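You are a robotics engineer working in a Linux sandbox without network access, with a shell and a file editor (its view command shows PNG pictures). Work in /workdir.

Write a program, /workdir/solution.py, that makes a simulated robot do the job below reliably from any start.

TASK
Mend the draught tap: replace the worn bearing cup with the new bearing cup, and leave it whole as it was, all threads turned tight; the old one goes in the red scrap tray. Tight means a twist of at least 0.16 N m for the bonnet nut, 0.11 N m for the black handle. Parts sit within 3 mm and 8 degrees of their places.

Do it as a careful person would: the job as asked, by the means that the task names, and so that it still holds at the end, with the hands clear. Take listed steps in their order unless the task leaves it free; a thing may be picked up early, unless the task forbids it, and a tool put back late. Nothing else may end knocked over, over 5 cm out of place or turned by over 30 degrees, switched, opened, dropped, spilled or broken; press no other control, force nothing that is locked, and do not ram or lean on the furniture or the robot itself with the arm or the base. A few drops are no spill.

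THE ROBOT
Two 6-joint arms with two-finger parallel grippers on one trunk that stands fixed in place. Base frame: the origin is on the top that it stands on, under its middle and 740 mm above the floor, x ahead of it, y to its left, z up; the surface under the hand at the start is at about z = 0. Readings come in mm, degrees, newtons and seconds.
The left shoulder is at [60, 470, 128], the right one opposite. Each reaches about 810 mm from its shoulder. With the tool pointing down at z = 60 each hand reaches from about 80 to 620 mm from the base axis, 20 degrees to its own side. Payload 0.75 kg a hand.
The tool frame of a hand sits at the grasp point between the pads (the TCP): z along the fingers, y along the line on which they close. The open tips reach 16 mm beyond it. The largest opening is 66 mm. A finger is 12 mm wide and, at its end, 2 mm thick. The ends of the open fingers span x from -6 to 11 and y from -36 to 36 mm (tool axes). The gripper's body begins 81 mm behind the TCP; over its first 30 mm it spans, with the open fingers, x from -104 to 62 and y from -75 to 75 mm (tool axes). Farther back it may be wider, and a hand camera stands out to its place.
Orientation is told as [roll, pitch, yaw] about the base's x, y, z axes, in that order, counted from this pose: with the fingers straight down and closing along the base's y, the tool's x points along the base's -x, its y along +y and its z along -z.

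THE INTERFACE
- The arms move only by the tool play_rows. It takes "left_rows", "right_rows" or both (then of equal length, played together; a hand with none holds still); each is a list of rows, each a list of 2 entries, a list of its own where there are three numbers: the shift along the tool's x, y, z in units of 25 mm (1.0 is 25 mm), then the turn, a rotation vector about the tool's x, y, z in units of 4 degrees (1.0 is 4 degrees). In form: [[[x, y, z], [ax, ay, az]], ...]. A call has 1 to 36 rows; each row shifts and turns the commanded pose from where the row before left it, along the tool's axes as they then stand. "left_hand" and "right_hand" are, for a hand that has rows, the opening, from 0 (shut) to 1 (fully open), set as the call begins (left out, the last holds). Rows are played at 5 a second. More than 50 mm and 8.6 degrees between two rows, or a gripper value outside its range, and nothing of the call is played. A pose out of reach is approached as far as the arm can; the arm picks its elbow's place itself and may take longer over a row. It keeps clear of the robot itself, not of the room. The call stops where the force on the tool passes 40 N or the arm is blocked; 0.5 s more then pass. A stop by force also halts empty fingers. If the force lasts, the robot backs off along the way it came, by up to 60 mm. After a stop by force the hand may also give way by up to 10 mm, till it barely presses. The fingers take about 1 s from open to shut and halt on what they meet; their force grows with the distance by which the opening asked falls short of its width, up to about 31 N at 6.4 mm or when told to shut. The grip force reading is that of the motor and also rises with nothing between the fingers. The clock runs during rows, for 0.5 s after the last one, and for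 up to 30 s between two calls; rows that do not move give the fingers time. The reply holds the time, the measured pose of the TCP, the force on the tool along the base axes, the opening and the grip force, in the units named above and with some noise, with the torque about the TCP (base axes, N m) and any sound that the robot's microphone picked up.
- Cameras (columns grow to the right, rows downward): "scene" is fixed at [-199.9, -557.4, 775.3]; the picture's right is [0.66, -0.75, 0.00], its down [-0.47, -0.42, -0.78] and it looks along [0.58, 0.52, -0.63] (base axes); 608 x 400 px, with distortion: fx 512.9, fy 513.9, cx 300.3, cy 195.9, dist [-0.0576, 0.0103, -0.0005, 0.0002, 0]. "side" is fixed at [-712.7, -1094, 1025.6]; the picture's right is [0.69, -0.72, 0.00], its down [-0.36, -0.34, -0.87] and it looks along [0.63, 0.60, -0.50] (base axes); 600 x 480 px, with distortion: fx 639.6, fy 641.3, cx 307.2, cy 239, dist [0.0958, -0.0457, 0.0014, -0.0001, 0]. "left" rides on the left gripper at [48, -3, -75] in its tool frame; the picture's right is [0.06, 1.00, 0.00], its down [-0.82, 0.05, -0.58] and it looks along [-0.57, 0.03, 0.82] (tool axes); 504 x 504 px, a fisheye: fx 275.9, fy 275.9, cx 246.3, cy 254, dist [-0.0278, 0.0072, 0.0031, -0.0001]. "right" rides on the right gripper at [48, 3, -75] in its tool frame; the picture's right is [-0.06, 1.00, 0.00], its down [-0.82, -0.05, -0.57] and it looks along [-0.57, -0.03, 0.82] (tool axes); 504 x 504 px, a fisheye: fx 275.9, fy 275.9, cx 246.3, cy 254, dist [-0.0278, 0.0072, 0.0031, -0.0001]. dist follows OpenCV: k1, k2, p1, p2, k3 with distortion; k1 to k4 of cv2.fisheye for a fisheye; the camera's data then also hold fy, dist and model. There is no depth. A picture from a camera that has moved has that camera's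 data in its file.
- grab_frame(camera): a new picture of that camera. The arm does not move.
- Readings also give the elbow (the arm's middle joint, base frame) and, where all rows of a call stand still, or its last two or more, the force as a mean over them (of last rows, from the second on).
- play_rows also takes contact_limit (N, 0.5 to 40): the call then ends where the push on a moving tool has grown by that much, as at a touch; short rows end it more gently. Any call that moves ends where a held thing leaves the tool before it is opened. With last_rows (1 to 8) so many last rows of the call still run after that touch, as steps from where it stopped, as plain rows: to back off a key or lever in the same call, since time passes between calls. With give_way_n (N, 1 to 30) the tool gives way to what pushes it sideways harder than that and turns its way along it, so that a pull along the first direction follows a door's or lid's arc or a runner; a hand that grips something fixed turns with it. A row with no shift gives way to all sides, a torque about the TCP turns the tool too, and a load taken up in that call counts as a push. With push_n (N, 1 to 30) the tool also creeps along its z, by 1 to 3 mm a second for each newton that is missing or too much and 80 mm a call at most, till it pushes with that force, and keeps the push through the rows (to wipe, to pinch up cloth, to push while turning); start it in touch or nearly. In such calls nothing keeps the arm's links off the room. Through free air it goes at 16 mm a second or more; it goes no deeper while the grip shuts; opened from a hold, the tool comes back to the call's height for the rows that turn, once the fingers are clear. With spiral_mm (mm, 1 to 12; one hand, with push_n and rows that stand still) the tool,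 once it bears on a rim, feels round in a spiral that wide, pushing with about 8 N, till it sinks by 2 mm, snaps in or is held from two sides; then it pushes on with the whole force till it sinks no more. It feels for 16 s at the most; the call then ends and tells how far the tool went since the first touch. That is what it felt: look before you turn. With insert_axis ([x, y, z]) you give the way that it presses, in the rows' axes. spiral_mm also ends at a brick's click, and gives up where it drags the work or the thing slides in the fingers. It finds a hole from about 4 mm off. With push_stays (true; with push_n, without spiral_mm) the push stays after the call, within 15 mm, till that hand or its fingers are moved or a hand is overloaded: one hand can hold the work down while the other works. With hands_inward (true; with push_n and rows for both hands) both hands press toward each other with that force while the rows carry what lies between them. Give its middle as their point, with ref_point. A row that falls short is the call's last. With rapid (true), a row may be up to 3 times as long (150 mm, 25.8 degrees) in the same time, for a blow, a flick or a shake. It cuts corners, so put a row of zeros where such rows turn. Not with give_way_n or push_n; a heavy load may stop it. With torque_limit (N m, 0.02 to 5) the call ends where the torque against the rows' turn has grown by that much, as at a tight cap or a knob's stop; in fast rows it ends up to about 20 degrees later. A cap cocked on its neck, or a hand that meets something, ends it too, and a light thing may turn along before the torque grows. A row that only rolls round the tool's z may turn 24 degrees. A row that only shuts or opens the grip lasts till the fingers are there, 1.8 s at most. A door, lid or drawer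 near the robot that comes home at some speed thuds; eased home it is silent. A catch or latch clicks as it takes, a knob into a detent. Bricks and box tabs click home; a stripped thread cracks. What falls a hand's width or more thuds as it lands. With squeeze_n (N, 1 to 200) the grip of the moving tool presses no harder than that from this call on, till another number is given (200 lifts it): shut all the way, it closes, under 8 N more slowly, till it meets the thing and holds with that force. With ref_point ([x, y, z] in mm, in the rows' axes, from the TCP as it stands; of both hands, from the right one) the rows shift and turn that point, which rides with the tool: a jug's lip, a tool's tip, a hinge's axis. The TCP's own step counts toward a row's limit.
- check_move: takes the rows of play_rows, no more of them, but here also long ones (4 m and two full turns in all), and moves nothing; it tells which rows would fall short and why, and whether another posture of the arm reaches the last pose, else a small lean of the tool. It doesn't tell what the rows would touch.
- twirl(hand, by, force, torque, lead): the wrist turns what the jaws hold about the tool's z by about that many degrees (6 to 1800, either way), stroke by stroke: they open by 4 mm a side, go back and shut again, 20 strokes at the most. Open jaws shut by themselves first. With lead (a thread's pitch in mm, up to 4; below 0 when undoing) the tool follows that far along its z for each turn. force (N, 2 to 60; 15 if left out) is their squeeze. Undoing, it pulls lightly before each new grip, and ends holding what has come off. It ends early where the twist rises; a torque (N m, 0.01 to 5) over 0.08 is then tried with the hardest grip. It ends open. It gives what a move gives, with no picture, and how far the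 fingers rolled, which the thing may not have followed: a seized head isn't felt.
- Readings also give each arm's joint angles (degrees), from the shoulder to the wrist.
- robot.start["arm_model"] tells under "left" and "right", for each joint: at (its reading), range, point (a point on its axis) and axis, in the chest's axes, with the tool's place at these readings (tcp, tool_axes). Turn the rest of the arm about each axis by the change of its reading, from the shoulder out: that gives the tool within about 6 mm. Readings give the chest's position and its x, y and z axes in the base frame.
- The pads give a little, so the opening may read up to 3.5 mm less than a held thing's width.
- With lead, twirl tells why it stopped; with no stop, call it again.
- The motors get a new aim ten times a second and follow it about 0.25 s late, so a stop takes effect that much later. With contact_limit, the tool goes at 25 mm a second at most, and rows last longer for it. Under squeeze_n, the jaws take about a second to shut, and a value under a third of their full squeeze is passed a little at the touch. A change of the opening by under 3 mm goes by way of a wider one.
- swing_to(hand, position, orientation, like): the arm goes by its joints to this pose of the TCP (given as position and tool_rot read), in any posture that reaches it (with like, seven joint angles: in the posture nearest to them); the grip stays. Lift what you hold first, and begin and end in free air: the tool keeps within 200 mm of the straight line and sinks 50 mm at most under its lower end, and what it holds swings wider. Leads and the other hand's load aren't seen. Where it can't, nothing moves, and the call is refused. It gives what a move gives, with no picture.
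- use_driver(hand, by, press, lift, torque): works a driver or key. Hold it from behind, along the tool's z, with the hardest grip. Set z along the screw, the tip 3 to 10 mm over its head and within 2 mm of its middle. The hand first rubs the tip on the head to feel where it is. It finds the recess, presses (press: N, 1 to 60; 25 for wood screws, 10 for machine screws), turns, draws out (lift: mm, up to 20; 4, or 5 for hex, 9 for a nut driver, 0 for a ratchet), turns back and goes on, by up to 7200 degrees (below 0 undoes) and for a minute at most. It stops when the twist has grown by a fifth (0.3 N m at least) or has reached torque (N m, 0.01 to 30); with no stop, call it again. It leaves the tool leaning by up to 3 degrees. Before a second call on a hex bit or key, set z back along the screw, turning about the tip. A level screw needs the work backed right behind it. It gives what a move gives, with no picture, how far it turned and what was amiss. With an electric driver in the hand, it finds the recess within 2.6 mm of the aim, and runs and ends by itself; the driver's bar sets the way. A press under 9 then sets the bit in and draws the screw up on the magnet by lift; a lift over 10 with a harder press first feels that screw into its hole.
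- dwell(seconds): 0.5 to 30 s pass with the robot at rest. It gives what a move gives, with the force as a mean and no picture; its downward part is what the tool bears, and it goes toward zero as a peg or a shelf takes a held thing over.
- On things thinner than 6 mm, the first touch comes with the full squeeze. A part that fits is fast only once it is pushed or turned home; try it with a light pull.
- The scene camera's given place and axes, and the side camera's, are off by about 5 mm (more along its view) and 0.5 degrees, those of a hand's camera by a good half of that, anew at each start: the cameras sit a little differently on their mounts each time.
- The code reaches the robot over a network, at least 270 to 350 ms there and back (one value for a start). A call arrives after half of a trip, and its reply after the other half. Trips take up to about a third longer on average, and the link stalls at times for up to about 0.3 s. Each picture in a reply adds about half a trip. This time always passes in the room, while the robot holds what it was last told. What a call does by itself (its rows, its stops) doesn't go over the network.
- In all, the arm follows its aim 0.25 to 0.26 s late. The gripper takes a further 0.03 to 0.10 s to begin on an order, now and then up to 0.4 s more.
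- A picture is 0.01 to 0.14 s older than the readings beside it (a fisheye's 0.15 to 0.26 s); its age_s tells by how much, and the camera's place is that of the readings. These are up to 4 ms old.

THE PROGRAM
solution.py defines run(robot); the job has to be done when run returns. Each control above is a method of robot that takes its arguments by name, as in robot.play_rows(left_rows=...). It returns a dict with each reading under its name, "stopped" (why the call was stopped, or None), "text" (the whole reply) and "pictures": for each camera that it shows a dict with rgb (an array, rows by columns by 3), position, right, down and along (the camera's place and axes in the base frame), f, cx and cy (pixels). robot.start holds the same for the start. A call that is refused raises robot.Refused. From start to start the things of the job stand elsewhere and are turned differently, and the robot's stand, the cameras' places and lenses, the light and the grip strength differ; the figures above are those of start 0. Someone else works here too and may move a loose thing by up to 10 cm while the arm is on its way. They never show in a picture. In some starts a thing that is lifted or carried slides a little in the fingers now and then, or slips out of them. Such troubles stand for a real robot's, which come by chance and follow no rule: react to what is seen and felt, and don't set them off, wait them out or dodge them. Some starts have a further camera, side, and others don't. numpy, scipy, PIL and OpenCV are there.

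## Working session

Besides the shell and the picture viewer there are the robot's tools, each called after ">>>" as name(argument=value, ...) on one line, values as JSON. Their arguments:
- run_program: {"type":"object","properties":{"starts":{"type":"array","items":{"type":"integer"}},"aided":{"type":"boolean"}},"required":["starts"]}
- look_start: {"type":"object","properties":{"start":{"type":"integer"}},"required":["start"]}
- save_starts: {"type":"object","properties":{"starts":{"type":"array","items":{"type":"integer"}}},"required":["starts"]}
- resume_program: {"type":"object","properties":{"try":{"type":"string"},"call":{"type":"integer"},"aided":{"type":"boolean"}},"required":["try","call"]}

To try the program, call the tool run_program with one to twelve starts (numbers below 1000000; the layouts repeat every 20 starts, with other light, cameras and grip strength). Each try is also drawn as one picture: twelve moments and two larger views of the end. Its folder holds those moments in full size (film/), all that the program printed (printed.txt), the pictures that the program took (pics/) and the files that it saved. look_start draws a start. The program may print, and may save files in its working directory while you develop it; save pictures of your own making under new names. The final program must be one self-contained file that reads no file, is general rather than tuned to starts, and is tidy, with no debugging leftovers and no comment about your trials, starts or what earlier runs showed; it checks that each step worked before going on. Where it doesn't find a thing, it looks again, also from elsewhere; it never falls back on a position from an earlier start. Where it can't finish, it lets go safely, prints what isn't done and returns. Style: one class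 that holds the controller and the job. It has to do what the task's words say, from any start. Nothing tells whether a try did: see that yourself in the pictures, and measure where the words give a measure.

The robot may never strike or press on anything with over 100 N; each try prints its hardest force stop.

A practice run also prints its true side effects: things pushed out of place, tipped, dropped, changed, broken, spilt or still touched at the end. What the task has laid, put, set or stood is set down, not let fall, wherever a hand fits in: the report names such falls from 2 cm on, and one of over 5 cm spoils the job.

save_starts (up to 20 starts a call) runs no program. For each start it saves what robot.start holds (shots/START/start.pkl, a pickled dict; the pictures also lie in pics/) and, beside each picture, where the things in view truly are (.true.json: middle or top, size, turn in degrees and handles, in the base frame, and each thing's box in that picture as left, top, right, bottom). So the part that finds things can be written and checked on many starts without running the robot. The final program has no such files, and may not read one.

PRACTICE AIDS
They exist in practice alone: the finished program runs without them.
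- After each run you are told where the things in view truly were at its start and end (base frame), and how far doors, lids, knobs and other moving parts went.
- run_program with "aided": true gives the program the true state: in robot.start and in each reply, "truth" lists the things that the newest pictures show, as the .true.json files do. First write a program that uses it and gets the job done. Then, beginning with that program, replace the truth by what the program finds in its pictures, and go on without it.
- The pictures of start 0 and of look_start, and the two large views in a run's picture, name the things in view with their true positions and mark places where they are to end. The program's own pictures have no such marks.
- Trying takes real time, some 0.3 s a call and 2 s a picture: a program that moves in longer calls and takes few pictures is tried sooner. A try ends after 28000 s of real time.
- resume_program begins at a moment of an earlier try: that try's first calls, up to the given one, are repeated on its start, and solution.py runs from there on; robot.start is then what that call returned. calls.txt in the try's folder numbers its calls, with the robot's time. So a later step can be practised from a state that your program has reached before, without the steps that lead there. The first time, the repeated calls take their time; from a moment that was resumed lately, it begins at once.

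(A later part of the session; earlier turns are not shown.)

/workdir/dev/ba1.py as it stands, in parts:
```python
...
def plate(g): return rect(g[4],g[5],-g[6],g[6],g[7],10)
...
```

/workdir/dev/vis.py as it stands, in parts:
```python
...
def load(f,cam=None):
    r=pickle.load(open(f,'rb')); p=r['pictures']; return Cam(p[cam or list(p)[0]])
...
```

View /workdir/dev/a.png

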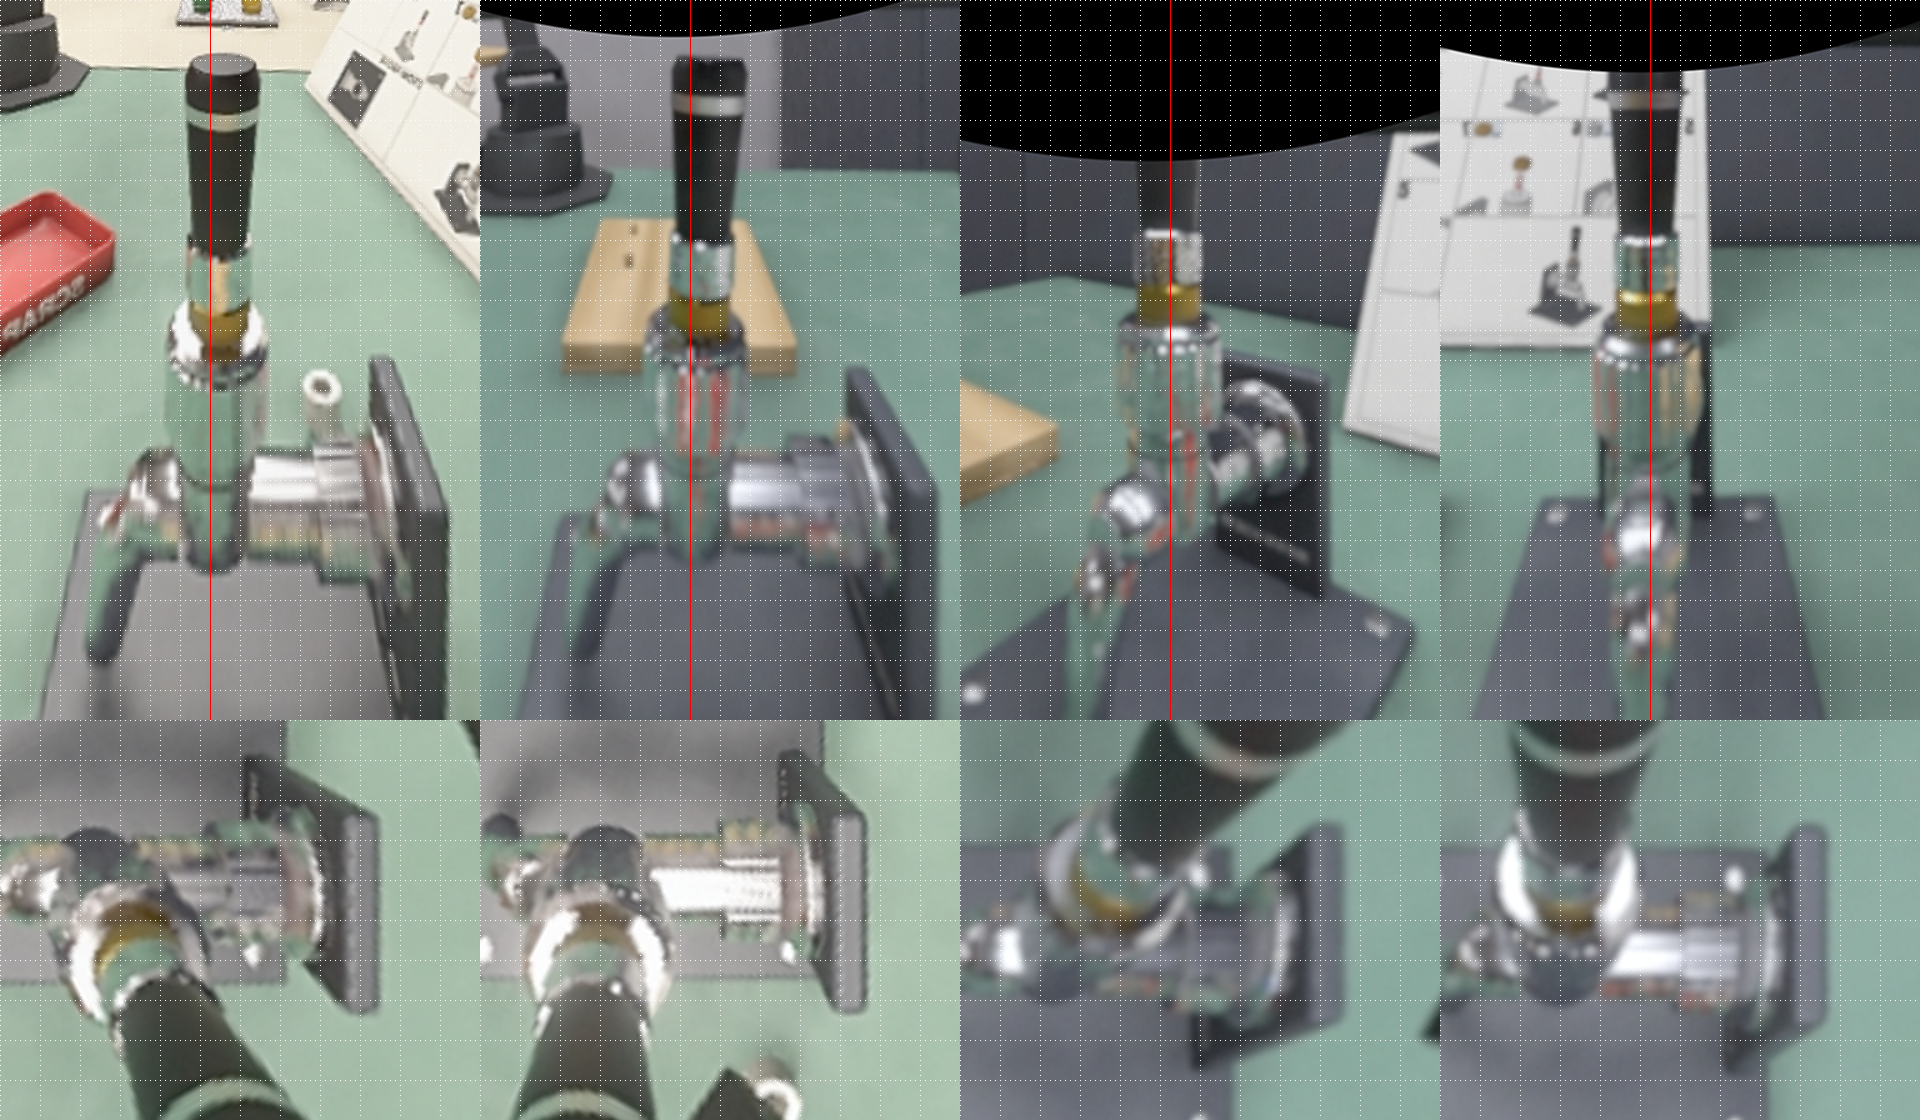

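```bash
mkdir -p /workdir/src; cd /workdir/src; cat > 00_head.py <<'E'
"""Replace the bearing cup of the draught tap.

All lengths are in mm. Work is planned in the bench frame: its origin is on the table under the
lever, x runs from the spout to the back plate, z is up. Each arm keeps a Kalman estimate of its
own errors (joint offsets, sag, camera mount, place of the bench) from pictures of the tap's plate.
"""
import itertools
from types import SimpleNamespace

import cv2
import numpy as np
from scipy import ndimage
from scipy.spatial.transform import Rotation

HANDS = ("left", "right")
JOINTS = [0, 1, 3, 4, 5, 6]
UP = np.array([0.0, 0.0, 1.0])
FINGERS_DOWN = np.diag([-1.0, 1.0, -1.0])
STILL = [[0, 0, 0], [0, 0, 0]]
FULL_OPENING = 66.0
TIP = 16.4

# The tap's stand, in the bench frame.
PLATE = (-55.3, 75.3, -55.3, 55.3, 5.0)
BACK_PLATE = (58.0, 66.0, -26.0, 26.0, 91.0)
SCREWS = np.array([[-44.3, -44, 5.0], [-44.3, 44, 5.0], [62.7, 44, 5.0], [62.7, -44, 5.0]])

# An arm's errors: joint offsets, camera mount, sag per N m, and the base's place on the bench.
OFFSETS, MOUNT, SAG, BASE = slice(0, 6), slice(6, 12), slice(12, 16), slice(16, 22)
ERROR_SPREAD = np.r_[np.radians([1, 1, 1, 2.5, 2.5, 4]), np.radians([0.45] * 3), 2.5, 2.5, 4,
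                     np.radians([0.2, 0.2, 0.4, 0.4]), np.radians([0.3, 0.3, 4]), 30, 30, 5]
PLAY_SPREAD = np.r_[np.radians([0.08] * 3), 0.35, 0.35, 0.35]

E
cat > 10_geom.py <<'E'

# ---------------------------------------------------------------- geometry

def rotation(vector):
    return cv2.Rodrigues(np.asarray(vector, float))[0]


def rotvec(matrix):
    return Rotation.from_matrix(matrix).as_rotvec()


def frame(axes=np.eye(3), origin=(0, 0, 0)):
    pose = np.eye(4)
    pose[:3, :3], pose[:3, 3] = axes, origin
    return pose


def nudged(pose, change):
    """The pose turned about its origin by change[:3] and shifted by change[3:], in outer axes."""
    return frame(rotation(change[:3]) @ pose[:3, :3], pose[:3, 3] + change[3:])


def difference(pose, other):
    """The change that nudges other onto pose."""
    return np.r_[rotvec(pose[:3, :3] @ other[:3, :3].T), pose[:3, 3] - other[:3, 3]]


def apply(pose, points):
    return np.asarray(points, float) @ pose[:3, :3].T + pose[:3, 3]


def unit(vectors):
    return vectors / (np.linalg.norm(vectors, axis=-1, keepdims=True) + 1e-12)


def square_up(matrix):
    u, _, v = np.linalg.svd(np.asarray(matrix, float))
    return u @ v


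def upright(point, yaw):
    """A tool pose with the fingers straight down."""
    return frame(rotation(UP * np.radians(yaw)) @ FINGERS_DOWN, point)


def jacobian(function, x, steps):
    base = function(x)
    return np.stack([(function(x + step) - base) / step.sum() for step in np.diag(steps)], -1)


def robust_fit(residuals, x, steps, mean, information, scale, rounds=5):
    """Gauss-Newton with Cauchy weights and a Gaussian prior; gives the estimate and its covariance."""
    for _ in range(rounds):
        r, slope = residuals(x), jacobian(residuals, x, steps)
        weighted = slope.T / (1 + (r / scale) ** 2)
        covariance = np.linalg.inv(weighted @ slope + information)
        x = x - covariance @ (weighted @ r + information @ (x - mean))
    return x, covariance


def rectangle(x0, x1, y0, y1, z, spacing):
    """Points on a level rectangle's sides, clear of its corners, with their outward normals."""
    points, normals = [], []
    corners = np.array([[x0, y0, z], [x1, y0, z], [x1, y1, z], [x0, y1, z], [x0, y0, z]], float)
    for a, b in zip(corners, corners[1:]):
        length, along = np.linalg.norm(b - a), unit(b - a)
        for s in np.linspace(4, length - 4, int(length / spacing)):
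            points.append(a + s * along)
            normals.append(np.cross(along, UP))
    return np.array(points), np.array(normals)


# ---------------------------------------------------------------- arm model

def make_arm(start, hand):
    model, chest = start["arm_model"][hand], np.array(start["chest position"], float)
    side = 1 if hand == "left" else -1
    camera_axes = [[0.0599 * side, -0.8167, -0.574], [0.9982, 0.0491 * side, 0.0344 * side], [0, -0.575, 0.8181]]
    return SimpleNamespace(
        name=hand, side=side,
        zero=np.radians(np.array(model["at"])[JOINTS]),
        limits=np.radians(np.array(model["range"])[JOINTS]),
        points=np.array(model["point"])[JOINTS] + chest,
        axes=unit(np.array(model["axis"])[JOINTS]),
        home=frame(square_up(np.transpose(model["tool_axes"])), np.array(model["tcp"]) + chest),
        camera=frame(square_up(camera_axes), [47.7, -3.0 * side, -75.4]),
        bench=np.eye(4), errors=np.zeros(len(ERROR_SPREAD)), covariance=np.diag(ERROR_SPREAD ** 2),
        joints=np.radians(np.array(start[hand + "_joint angles"])[JOINTS]))


def forward(arm, joints):
    """The tool pose at these joint angles, and a point and the axis of each joint."""
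    pose, points, axes = np.eye(4), [], []
    for point, axis, angle in zip(arm.points, arm.axes, joints - arm.zero):
        points.append(apply(pose, point))
        axes.append(pose[:3, :3] @ axis)
        turn = rotation(axis * angle)
        pose = pose @ frame(turn, point - turn @ point)
    return pose @ arm.home, np.array(points), np.array(axes)


def inverse(arm, pose, guess):
    """The joint angles near guess that reach the pose, or None."""
    joints = np.array(guess, float)
    for _ in range(40):
        reached, points, axes = forward(arm, joints)
        miss = difference(pose, reached)
        if np.abs(miss[:3]).max() < 1e-6 and np.abs(miss[3:]).max() < 1e-3:
            return joints
        slope = np.vstack([axes.T, np.cross(axes, reached[:3, 3] - points).T])
        step = np.linalg.lstsq(slope, miss, rcond=None)[0]
        joints += step / max(1, np.abs(step).max() / 0.3)
    return None


def joint_errors(arm, joints, errors):
    """How far the true joint angles lie from the read ones: fixed offsets plus sag under weight."""
    pose, points, axes = forward(arm, joints)
    centres = np.array([points[1] + points[2], points[2] + points[4], points[4] + pose[:3, 3]]) / 2
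    weights = np.outer([-0.008, -0.007, -0.010], UP)
    loads = [np.cross(centres[k:] - points[j], weights[k:]).sum(0) @ axes[j]
             for j, k in ((1, 0), (2, 1), (3, 2), (4, 2))]
    return errors[OFFSETS] + np.r_[0, errors[SAG] * loads, 0]


def base_pose(arm, errors):
    return frame(rotation(errors[BASE][:3]), errors[BASE][3:]) @ arm.bench


def true_tool(arm, joints, errors):
    return base_pose(arm, errors) @ forward(arm, joints + joint_errors(arm, joints, errors))[0]


def true_camera(arm, joints, errors):
    return true_tool(arm, joints, errors) @ nudged(arm.camera, errors[MOUNT])


def joints_for(arm, pose, guess):
    """The joint readings at which the tool truly has this bench pose, or None."""
    joints = inverse(arm, np.linalg.inv(base_pose(arm, arm.errors)) @ pose, guess)
    return None if joints is None else joints - joint_errors(arm, joints, arm.errors)


def learn(arm, slope, prior, change, posterior):
    """Fold a fit of some quantities that depend on the errors into the arm's estimate."""
    gain = arm.covariance @ slope.T @ np.linalg.inv(prior)
    arm.errors = arm.errors + gain @ change
    covariance = arm.covariance - gain @ (prior - posterior) @ gain.T
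    arm.covariance = (covariance + covariance.T) / 2

E
cat > 20_cam.py <<'E'

# ---------------------------------------------------------------- pictures

def make_view(picture):
    """A picture with its lens and pose; colours are divided by that of the green table."""
    rgb = picture["rgb"].astype(np.float32) + 2
    pixels = rgb[::4, ::4].reshape(-1, 3)
    pixels = pixels[(pixels[:, 1] > 35) & (pixels[:, 1] < 254)]
    greenness = pixels[:, 1] / (pixels[:, 0] + pixels[:, 2])
    table = np.median(pixels[greenness > np.percentile(greenness, 75)], 0)
    colour = rgb / table
    axes = square_up(np.transpose([picture["right"], picture["down"], picture["along"]]))
    return SimpleNamespace(
        colour=colour, white=257 / table, pose=frame(axes, picture["position"]),
        focal=np.array([picture["f"], picture.get("fy", picture["f"])]),
        centre=np.array([picture["cx"], picture["cy"]]),
        dist=np.array(picture.get("dist", np.zeros(5)), float), fisheye=picture.get("model") == "fisheye")


def is_table(colour):
    red, green, blue = np.moveaxis(colour, -1, 0)
    return (np.abs(red / green - 1) < 0.13) & (np.abs(blue / green - 1) < 0.1) & (green > 0.4)


def lens_scale(view, angle):
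    return 1 + sum(k * angle ** (2 * n + 2) for n, k in enumerate(view.dist[:4]))


def project(view, points, pose=None):
    pose = view.pose if pose is None else pose
    local = (np.asarray(points, float) - pose[:3, 3]) @ pose[:3, :3]
    if view.fisheye:
        radius = np.linalg.norm(local[..., :2], axis=-1, keepdims=True) + 1e-9
        angle = np.minimum(np.arctan2(radius, local[..., 2:]), 1.6)
        flat = local[..., :2] / radius * angle * lens_scale(view, angle)
    else:
        flat = np.clip(local[..., :2] / np.maximum(local[..., 2:], 1), -1.5, 1.5)
        square = (flat ** 2).sum(-1, keepdims=True)
        flat = flat * (1 + view.dist[0] * square + view.dist[1] * square ** 2)
    return flat * view.focal + view.centre


def rays(view, pixels):
    seen = (np.asarray(pixels, float) - view.centre) / view.focal
    size = np.linalg.norm(seen, axis=-1, keepdims=True) + 1e-9
    true = size
    for _ in range(6):
        true = size / (lens_scale(view, true) if view.fisheye
                       else 1 + view.dist[0] * true ** 2 + view.dist[1] * true ** 4)
    angle = true if view.fisheye else np.arctan(true)
    return np.concatenate([seen / size * np.sin(angle), np.cos(angle)], -1) @ view.pose[:3, :3].T


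def on_level(view, pixels, height):
    direction = rays(view, pixels)
    return view.pose[:3, 3] + direction * (height - view.pose[2, 3]) / np.minimum(direction[..., 2:], -1e-3)


def in_picture(view, pixels, margin=6):
    height, width = view.colour.shape[:2]
    inside = (pixels > margin).all(-1) & (pixels < [width - 1 - margin, height - 1 - margin]).all(-1)
    return inside & (np.linalg.norm(pixels - view.centre, axis=-1) < (285 - margin if view.fisheye else 1e4))


def sample(image, pixels):
    if image.ndim == 3:
        return np.stack([sample(image[..., k], pixels) for k in range(image.shape[2])], -1)
    return ndimage.map_coordinates(image, [pixels[..., 1], pixels[..., 0]], order=1, mode="nearest")


def outline_normals(view, points, tangents, inner, pose=None):
    """Pixels of outline points and the picture's normals there, pointing away from the inner points."""
    pixels = project(view, points, pose)
    along = unit(project(view, points + 0.1 * tangents, pose) - pixels)
    normals = np.stack([along[:, 1], -along[:, 0]], 1)
    return pixels, normals * np.sign(((pixels - project(view, inner, pose)) * normals).sum(1, keepdims=True))


def find_edges(image, pixels, normals, reach):
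    """Along each normal, the place within reach where the image rises most steeply, and that slope."""
    step, pad = 0.25, 6
    offsets = np.arange(-reach - pad * step, reach + pad * step + 1e-6, step)
    profiles = sample(image, pixels[:, None] + normals[:, None] * offsets[:, None])
    slopes = ndimage.gaussian_filter1d(profiles, 0.6 / step, axis=1, order=1, mode="nearest") / step
    if slopes.ndim == 3:
        slopes = np.linalg.norm(slopes, axis=-1)
    best, index = slopes[:, pad:-pad].argmax(1) + pad, np.arange(len(pixels))
    before, peak, after = (slopes[index, best + k] for k in (-1, 0, 1))
    found = offsets[best] + step * np.clip(0.5 * (before - after) / (before - 2 * peak + after - 1e-9), -1, 1)
    return pixels + normals * found[:, None], peak * ((peak >= before) & (peak >= after))


def bright_spot(image, pixel, radius):
    """The middle of the bright spot near a pixel, and how far it stands out."""
    grid = np.mgrid[-1:1:25j, -1:1:25j].reshape(2, -1).T
    grid = grid[np.linalg.norm(grid, axis=1) <= 1]
    rim = np.linalg.norm(grid, axis=1) > 0.8
    for _ in range(5):
        values = sample(image, pixel + radius * grid)
        ground = np.median(values[rim])
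        contrast = np.percentile(values, 95) - ground
        weights = np.clip((values - ground) / (contrast + 1e-6) - 0.15, 0, 0.4) + 1e-9
        pixel = pixel + radius * weights @ grid / weights.sum()
    return pixel, contrast if np.percentile(values[rim], 85) - ground < 0.5 * contrast else 0


# ---------------------------------------------------------------- the fingers and the stand as landmarks

def finger_outline(opening):
    """Points on the outline of both fingers as the hand's camera sees it, with tangents and inner points."""
    points, tangents = [], []
    for side in (-1, 1):
        face = side * opening / 2
        for start, direction, steps in (
                ([-0.93, face, TIP], [-0.167, 0, -1], np.linspace(3, 50, 12)),
                ([-0.93, face, TIP], [1, 0, 0], np.linspace(2, 7.8, 6)),
                ([8.81, face + side * 1.69, TIP], [0.263, side * 0.207, -1], np.linspace(3, 35, 12))):
            points += [np.add(start, np.multiply(direction, s)) for s in steps]
            tangents += [direction] * len(steps)
    points = np.array(points)
    inner = np.c_[np.full(len(points), 5.0), np.sign(points[:, 1]) * opening / 2, np.minimum(points[:, 2], 8)]
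    return points, np.array(tangents, float), inner


def fit_mount(arm, views):
    """Learn where the camera sits on the hand from the outline of the open fingers in some pictures."""
    lens = views[0]
    shade = np.log(np.max([view.colour[..., 1] for view in views], 0) + 0.25)
    points, tangents, inner = finger_outline(FULL_OPENING)
    pixels, normals = outline_normals(lens, points, tangents, inner, arm.camera)
    shifts = np.mgrid[-7:7.1:0.7, -6:6.1:0.75, -11:11.1:1.0].reshape(3, -1).T
    trials, smooth = project(lens, points - shifts[:, None], arm.camera), ndimage.gaussian_filter(shade, 1)
    contrast = np.clip(sample(smooth, trials + 2.5 * normals) - sample(smooth, trials - 2.5 * normals), -1, 0.7)
    mount, prior = np.r_[0, 0, 0, shifts[contrast.sum(1).argmax()]], arm.covariance[MOUNT, MOUNT]
    for reach in (4, 2, 1.5):
        pixels, normals = outline_normals(lens, points, tangents, inner, nudged(arm.camera, mount))
        found, slopes = find_edges(np.exp(shade / 2), pixels, normals, reach)
        good = slopes > 0.05

        def misses(change):
            return ((project(lens, points, nudged(arm.camera, change)) - found) * normals).sum(1)[good] / 0.4
        mount, posterior = robust_fit(misses, mount, PLAY_SPREAD / 10, arm.errors[MOUNT], np.linalg.inv(prior), reach)
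    if (np.abs(misses(mount)) < 1.5).sum() < 0.7 * len(points):
        return False
    learn(arm, np.eye(len(arm.errors))[MOUNT], prior, mount - arm.errors[MOUNT], posterior)
    return True


def stand_marks(view, pose, reach):
    """Screws and edges of the stand near their expected pixels: points, pixels, normals and weights."""
    green, marks = view.colour[..., 1], []
    for screw in SCREWS:
        pixel = project(view, screw, pose)
        if in_picture(view, pixel, 10):
            found, contrast = bright_spot(green, pixel, 6.5 * view.focal[0] / np.linalg.norm(screw - pose[:3, 3]))
            if contrast > 0.25 and np.linalg.norm(found - pixel) < reach + 1:
                marks += [(screw, found, normal, 1 / 0.3) for normal in np.eye(2)]
    points, outward = rectangle(*PLATE, 8)
    points[((pose[:3, 3] - points) * outward).sum(1) > 0, 2] = 0
    pixels, normals = outline_normals(view, points, np.cross(outward, UP), points - outward, pose)
    found, slopes = find_edges(green, pixels, normals, reach)
    inside = sample(view.colour, found - 3.5 * normals)
    good = (in_picture(view, pixels) & (slopes > 0.05) & is_table(sample(view.colour, found + 3 * normals))
            & ~is_table(inside) & (inside[:, 1] > 0.17))
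    marks += [(p, f, n, 1 / 0.6) for p, f, n in zip(points[good], found[good], normals[good])]
    return [np.array(column) for column in zip(*marks)] if marks else None


def fit_stand(view, prior, start=np.zeros(6), reaches=(6, 3, 2)):
    """The change of the view's pose that lays the stand over its picture, or None where too little shows."""
    change = start
    for reach in reaches:
        marks = stand_marks(view, nudged(view.pose, change), reach)
        if marks is None:
            return None
        points, found, normals, weights = marks

        def misses(trial):
            return ((project(view, points, nudged(view.pose, trial)) - found) * normals).sum(1) * weights
        change, posterior = robust_fit(misses, change, PLAY_SPREAD / 10, 0, np.linalg.inv(prior), reach / 2)
    agree = np.abs(misses(change)) < 1.5
    if agree.sum() < 16 or agree.mean() < 0.6:
        return None
    return SimpleNamespace(change=change, posterior=posterior, support=int(agree.sum()))


def locate(arm, view, start=None):
    """Set the view's pose on the bench from the arm's model and, where the stand shows, learn from it."""
    view.pose = true_camera(arm, view.joints, arm.errors)
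    slope = jacobian(lambda errors: difference(true_camera(arm, view.joints, errors), view.pose),
                     arm.errors, ERROR_SPREAD / 100)
    prior = slope @ arm.covariance @ slope.T + np.diag(PLAY_SPREAD ** 2)
    fit = fit_stand(view, prior, np.zeros(6) if start is None else difference(start, view.pose))
    if fit is not None:
        learn(arm, slope, prior, fit.change, fit.posterior)
        view.pose = nudged(view.pose, fit.change)
    view.tool = view.pose @ np.linalg.inv(nudged(arm.camera, arm.errors[MOUNT]))
    return fit


def tap_likeness(view, pose):
    """How well the handle and the back plate show where they would stand, and not at the other end."""
    angles = np.linspace(0, 2 * np.pi, 8, endpoint=False)
    handle = np.array([[7 * np.cos(a), 7 * np.sin(a), z] for a in angles for z in range(160, 211, 10)])
    back = np.array([[62, y, z] for y in range(-22, 23, 11) for z in range(60, 90, 7)], float)
    pixels = project(view, np.vstack([handle, back]), pose)
    colour = sample(view.colour, pixels)
    return np.mean(in_picture(view, pixels) * np.where(is_table(colour), -2, colour[:, 1] < 0.8))


def find_tap(view):
    """Search a picture, posed in the base frame, for the stand. Gives the base's and the camera's bench poses."""
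    grey = view.colour.min(2)
    spots = ndimage.gaussian_filter(grey, 1.2) - ndimage.gaussian_filter(grey, 3.5)
    rows, columns = np.nonzero((spots == ndimage.maximum_filter(spots, 7)) & (spots > 0.05))
    pixels = np.c_[columns, rows].astype(float)
    angles = np.linspace(0, 2 * np.pi, 12, endpoint=False)
    places = on_level(view, pixels, PLATE[4])
    around = sample(view.colour, project(view, places[:, None] + 7.5 * np.c_[np.cos(angles), np.sin(angles), 0 * angles]))
    plain = (~is_table(around) & (np.abs(around[..., 0] / around[..., 2] - 1) < 0.25)).mean(1) > 0.7
    keep = plain & (np.linalg.norm(places[:, :2] - [300, 0], axis=1) < 450) & (around[..., 1].std(1) < 0.15)
    order = np.argsort(-spots[rows, columns][keep])[:30]
    pixels, places = pixels[keep][order], places[keep][order]
    guesses = {}
    for (i, j), (a, b) in itertools.product(itertools.permutations(range(len(places)), 2), ((0, 1), (1, 2), (2, 3), (3, 0))):
        seen, true = places[j] - places[i], SCREWS[b] - SCREWS[a]
        if abs(np.linalg.norm(seen) / np.linalg.norm(true) - 1) > 0.13:
            continue
        turn = rotation(UP * (np.arctan2(true[1], true[0]) - np.arctan2(seen[1], seen[0])))
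        bench = frame(turn, (SCREWS[a] + SCREWS[b] - turn @ (places[i] + places[j])) / 2)
        distances = np.linalg.norm(apply(bench, places)[:, None] - SCREWS, axis=2)
        pairs = tuple((k, distances[:, k].argmin()) for k in range(4) if distances[:, k].min() < 14)
        if len(pairs) >= 3:
            guesses[pairs] = bench
    prior, best = np.diag(np.r_[np.radians([3, 3, 6]), 25, 25, 6] ** 2), None
    for pairs, bench in guesses.items():
        screws, spots_used = map(list, zip(*pairs))
        trial = SimpleNamespace(**{**vars(view), "pose": bench @ view.pose})
        change, _ = robust_fit(
            lambda c: (project(trial, SCREWS[screws], nudged(trial.pose, c)) - pixels[spots_used]).ravel(),
            np.zeros(6), PLAY_SPREAD / 10, 0, np.linalg.inv(prior), 10)
        fit = fit_stand(trial, prior, change, (4, 2))
        if fit is not None and fit.support >= 28:
            pose = nudged(trial.pose, fit.change)
            likeness = tap_likeness(view, pose)
            if likeness > 0.3 and (best is None or likeness + fit.support / 50 > best[0]):
                best = (likeness + fit.support / 50, bench, pose)
    return best and best[1:]

E
cd ..; cat > dev/core.py <<'E'
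import glob,pickle,json,os
for f in sorted(glob.glob('/workdir/src/[0-2]*.py')): exec(compile(open(f).read(),f,'exec'))
np.set_printoptions(linewidth=200,suppress=True,precision=2)
def rpy(v): return Rotation.from_euler('xyz',v,degrees=True).as_matrix()@FINGERS_DOWN
def hview(arm,st,pic):
    h=arm.name; v0=make_view(st['pictures'][h]); off=(v0.pose@np.linalg.inv(arm.camera))[:3,3]-st[h+'_position']
    v=make_view(pic); T=v.pose@np.linalg.inv(arm.camera); T[:3,3]-=off; v.joints=inverse(arm,T,arm.joints); v.rgb=pic['rgb']; return v
def save(f,rgb): cv2.imwrite(f,np.ascontiguousarray(rgb[:,:,::-1]))
def truth(S):
    d={}
    for f in glob.glob(f'/workdir/shots/{S}/pics/*.true.json'):
        for t in json.load(open(f))['things']: d[t['name']]=t
    return d
E
cat > dev/e1.py <<'E'
from core import *
import time
for S in range(20):
    st=pickle.load(open(f'../shots/{S}/start.pkl','rb')); o=[]
    for h in HANDS:
        arm=make_arm(st,h); v=hview(arm,st,st['pictures'][h]); t=time.time(); ok=fit_mount(arm,[v]); r=find_tap(v)
        if r: W=np.linalg.inv(r[0]); o+=[ok,np.round(W[:2,3]-truth(S)['black handle']['centre'][:2]),round(np.degrees(rotvec(W[:3,:3])[2]))]
        else: o+=[ok,None]
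    print(S,*o,round(time.time()-t,1))
for S in (0,5):
    st=pickle.load(open(f'../shots/{S}/start.pkl','rb')); V=[]
    for k in range(22):
        r=pickle.load(open(f'../runs/004_start{S}/c{k:02d}.pkl','rb')); h=r['hand']
        if k==0: arm=make_arm(st,h)
        arm.joints=np.radians(np.array(r[h+'_joint angles'])[JOINTS]); V.append(hview(arm,st,r['pictures'][h]))
    print(fit_mount(arm,V[:3]),arm.errors[MOUNT]*[57,57,57,1,1,1],np.sqrt(np.diag(arm.covariance))[MOUNT]*[57,57,57,1,1,1])
    arm.bench,p=find_tap(V[0])
    for k,v in enumerate(V):
        T0=true_tool(arm,v.joints,arm.errors); f=locate(arm,v,p if k==0 else None)
        print(k,v.tool[:3,3].round(),f and f.support,difference(v.tool,T0)*[57,57,57,1,1,1],'post',difference(v.tool,true_tool(arm,v.joints,arm.errors))[3:], f and np.sqrt(np.diag(f.posterior))*[57,57,57,1,1,1])
    print(arm.errors*np.r_[[57]*9,1,1,1,[57]*7,1,1,1])
E
cd dev; python3 e1.py
```

```text
0 True [ 14. -14.] 5 True [16. -2.] 3 0.3
1 True [-2. 14.] 1 True [ 7. -8.] 2 0.4
2 True [14. 25.] 12 True [ 1. -9.] 1 0.3
3 False None True [-24.  15.] 3 0.8
4 True [7. 1.] 1 True [-16.   1.] -3 0.3
5 True [-14.  13.] -1 True [-10. -12.] 0 0.5
6 True [7. 5.] 1 True [-17.   9.] 6 0.4
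7 True [-1. -5.] -3 True [ -6. -15.] 1 0.4
8 True [-59. -23.] -2 True None 0.4
9 False None True [-8. 21.] 0 0.7
10 True [ 4. -3.] 1 True [-27.  19.] 1 0.9
11 True [17. -8.] 1 True [3. 1.] 2 0.4
12 False None True [ 20. -37.] -1 0.5
13 True [8. 6.] 3 True [ -7. -24.] 4 0.6
14 True [11. 24.] 0 True [-31.  14.] -2 0.9
15 True [-1.  3.] -2 True [  6. -30.] -7 0.6
16 True [-0.  9.] 1 True [16. -1.] 2 0.4
17 True [ -6. -11.] 7 True [ 8. -3.] -1 0.4
18 True [ 1. -7.] 2 True [ 10. -12.] -4 0.4
19 True [ 6. -0.] 1 True [  7. -10.] -2 0.6
True [ 0.57 -0.05  0.47 -0.36 -1.99 -0.22] [0.09 0.12 0.08 0.14 0.2  0.15]
0 [-29.  73. 256.] 51 [ 2.38  0.42  0.62  0.12 -6.87 -3.57] post [ 0.03 -0.01 -0.08] [0.82 0.83 0.18 4.89 4.76 2.38]
1 [-17.  48. 247.] 52 [-0.07 -0.27 -0.15  2.79 -1.56  1.08] post [ 0.94 -0.17  0.12] [0.49 0.5  0.12 2.96 2.71 1.45]
2 [-17.  46. 248.] 49 [-0.26  0.14 -0.07  0.97 -1.45  0.67] post [ 0.13 -0.57  0.22] [0.37 0.41 0.11 2.45 2.09 0.88]
3 [-17.  47. 247.] 52 [ 0.09 -0.2  -0.01  0.07  0.28 -0.37] post [ 0.4   0.23 -0.11] [0.32 0.35 0.1  2.05 1.78 0.92]
4 [-19.  48. 248.] 53 [ 0.09  0.27 -0.05 -0.6   0.9   0.13] post [-0.56  0.58  0.04] [0.3  0.32 0.09 1.78 1.69 0.61]
5 [ -2.   7. 246.] 50 [ 0.1  -0.88  0.02  2.86  1.18  0.13] post [0.18 0.06 0.1 ] [0.29 0.29 0.1  1.62 1.61 0.59]
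6 [  3.  65. 241.] 48 [0.04 0.01 0.15 0.27 0.19 0.13] post [0.04 0.1  0.03] [0.27 0.26 0.11 1.4  1.45 0.69]
7 [ -3.  66. 249.] 46 [ 0.04 -0.07 -0.09 -0.24  0.54 -0.34] post [ 0.03  0.09 -0.02] [0.26 0.26 0.1  1.58 1.53 0.65]
8 [-59. 123. 245.] 37 [-0.12 -0.03  0.07  1.21 -0.26  1.29] post [ 0.33 -0.14  0.04] [0.22 0.24 0.11 1.43 1.15 1.09]
9 [-95. 106. 245.] 48 [ 0.09  0.07  0.06  0.93  0.74 -0.32] post [ 0.26  0.28 -0.05] [0.21 0.2  0.09 1.15 1.19 1.03]
10 [-95. 108. 171.] 44 [-0.02  0.05  0.06  0.39  0.34  0.2 ] post [0.08 0.06 0.05] [0.19 0.18 0.09 0.82 0.83 0.95]
11 [-95. 107. 102.] 44 [-0.02  0.1   0.05  0.32 -0.1  -0.05] post [ 0.   -0.04 -0.04] [0.16 0.16 0.09 0.52 0.51 0.85]
12 [-102.  117.   52.] 48 [ 0.07  0.1  -0.03  0.17 -0.64  0.06] post [-0.01 -0.21 -0.08] [0.12 0.12 0.08 0.35 0.36 0.71]
13 [-104.   11.  147.] 51 [ 0.07  0.05  0.04 -0.06  0.32  0.27] post [-0.07  0.27  0.11] [0.13 0.12 0.07 0.46 0.54 0.48]
14 [-98.  -2. 109.] 53 [ 0.    0.09  0.01  0.23 -0.08  0.43] post [ 0.06 -0.04  0.17] [0.12 0.11 0.07 0.33 0.45 0.42]
15 [-103.    6.  190.] 57 [ 0.05  0.04  0.03 -0.    0.26 -0.04] post [-0.04  0.23 -0.05] [0.12 0.1  0.07 0.47 0.58 0.45]
16 [-89. 120. 187.] 45 [ 0.   -0.    0.02  0.03  0.12  0.01] post [0.02 0.09 0.01] [0.11 0.11 0.08 0.53 0.53 0.62]
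17 [  6. 124. 197.] 42 [-0.06 -0.06  0.03  0.25 -0.23  0.12] post [ 0.22 -0.17  0.08] [0.11 0.12 0.08 0.64 0.52 0.5 ]
18 [ 16. 115. 124.] 35 [-0.06  0.01  0.01  0.01 -0.01  0.43] post [-0.02 -0.06  0.34] [0.12 0.12 0.08 0.5  0.39 0.44]
19 [  8. 122. 191.] 42 [-0.01 -0.04  0.   -0.01 -0.16  0.1 ] post [ 0.05 -0.11  0.06] [0.11 0.11 0.08 0.6  0.49 0.47]
20 [  0. 131. 293.] 45 [-0.04 -0.06  0.02  0.36 -0.37 -0.01] post [ 0.25 -0.23 -0.  ] [0.1  0.12 0.08 0.8  0.65 0.51]
21 [-27.  76. 309.] 51 [ 0.06  0.02 -0.03 -0.01  0.28 -0.21] post [ 0.01  0.2  -0.17] [0.1  0.1  0.08 0.69 0.68 0.42]
[ -0.44   0.24  -0.14  -0.21   2.47  -3.86  -0.04  -0.06   0.11  -0.42  -3.19  -0.08  -0.01  -0.02   0.12   0.18   0.3   -0.17   3.55  10.4  -15.05  -2.2 ]
True [-0.48 -0.01 -0.18 -0.39 -0.07  3.05] [0.09 0.12 0.07 0.13 0.19 0.14]
0 [-33. -48. 258.] 48 [-0.35 -1.51 -0.5  -6.05 -1.69 -1.2 ] post [-0.02  0.02 -0.05] [0.97 0.83 0.17 4.72 5.66 2.33]
1 [-28. -29. 247.] 50 [ 0.8  -0.88 -0.02 -3.61 -2.94 -1.33] post [0.09 0.07 0.  ] [0.55 0.5  0.12 2.81 3.07 1.44]
2 [-28. -29. 247.] 50 [ 0.11 -0.09  0.08 -0.65  0.2   0.11] post [-0.05  0.12  0.08] [0.41 0.41 0.1  2.38 2.28 0.87]
3 [-27. -29. 247.] 50 [-0.02 -0.08 -0.02 -0.12 -0.15 -0.18] post [ 0.09 -0.05 -0.04] [0.35 0.34 0.1  1.96 1.96 0.92]
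4 [-28. -29. 247.] 55 [-0.04  0.02  0.06 -0.58 -0.6  -0.44] post [-0.21 -0.21 -0.14] [0.32 0.3  0.09 1.66 1.8  0.65]
5 [ -8.  12. 243.] 53 [-0.03 -0.13  0.03 -0.12 -0.47  0.28] post [-0.02 -0.11  0.14] [0.29 0.27 0.09 1.49 1.62 0.61]
6 [ -7. -48. 244.] 48 [-0.03  0.13 -0.07  0.06  0.06 -0.15] post [-0.1  -0.05 -0.04] [0.27 0.25 0.12 1.29 1.46 0.65]
7 [ -8. -51. 246.] 49 [ 0.05 -0.08  0.04  0.84 -0.24  0.35] post [0.26 0.01 0.11] [0.25 0.24 0.1  1.39 1.44 0.62]
8 [ -63. -110.  245.] 39 [ 0.32  0.01 -0.08  1.11 -0.62  2.54] post [ 0.22 -0.02  0.12] [0.22 0.23 0.11 1.29 1.18 1.06]
9 [-107.  -93.  247.] 51 [-0.07  0.13 -0.05  0.52 -0.92 -0.73] post [-0.02 -0.29 -0.13] [0.21 0.18 0.08 1.03 1.2  0.96]
10 [-106.  -91.  172.] 42 [ 0.13  0.09 -0.05 -0.3  -1.23 -0.13] post [-0.2  -0.19 -0.01] [0.19 0.17 0.09 0.72 0.85 0.89]
11 [-106.  -90.  102.] 41 [ 0.1   0.08 -0.03 -0.03 -0.52  0.06] post [-0.06 -0.06  0.02] [0.16 0.15 0.09 0.46 0.54 0.81]
12 [-110.  -99.   52.] 47 [-0.12  0.2  -0.01  0.26  0.37  0.08] post [ 0.02  0.12 -0.13] [0.13 0.12 0.08 0.33 0.36 0.71]
13 [-115.    6.  146.] 53 [-0.02  0.01  0.04 -0.21  0.01  0.58] post [-0.13  0.02  0.28] [0.13 0.12 0.07 0.43 0.56 0.49]
14 [-123.   11.   60.] 53 [ 0.02  0.09  0.05 -0.03  0.35  0.76] post [-0.05  0.22  0.23] [0.12 0.11 0.07 0.26 0.39 0.39]
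15 [-125.    7.  135.] 53 [ 0.    0.02 -0.   -0.33 -0.12  0.18] post [-0.22 -0.06  0.11] [0.12 0.1  0.07 0.35 0.49 0.43]
16 [-106. -110.  147.] 43 [ 0.03  0.02 -0.02 -0.05 -0.11  0.05] post [-0.05 -0.05  0.04] [0.11 0.1  0.07 0.42 0.47 0.56]
17 [  -5. -115.  149.] 39 [ 0.01 -0.04 -0.04  0.5  -0.05  0.24] post [ 0.27 -0.05  0.13] [0.11 0.12 0.08 0.54 0.42 0.45]
18 [   3. -103.  100.] 43 [ 0.08  0.01 -0.02  0.26 -0.04  0.22] post [0.12 0.01 0.21] [0.11 0.11 0.07 0.44 0.3  0.38]
19 [  -2. -116.  145.] 40 [ 0.04 -0.02  0.    0.18  0.07  0.26] post [0.12 0.06 0.21] [0.11 0.11 0.08 0.51 0.4  0.41]
20 [  -1. -113.  243.] 46 [ 0.    0.01  0.02 -0.11  0.1  -0.01] post [-0.07  0.07 -0.01] [0.1  0.11 0.08 0.65 0.53 0.44]
21 [-33. -54. 258.] 49 [-0.01 -0.   -0.01  0.03  0.09 -0.19] post [ 0.04  0.03 -0.16] [0.1  0.09 0.08 0.55 0.57 0.38]
[ -0.2    0.61  -0.42  -1.18  -1.91   0.25  -0.31  -0.12  -0.07  -0.28   0.28   3.16  -0.    -0.     0.1    0.17  -0.31  -0.16   0.3  -16.28 -14.46  -0.24]
```

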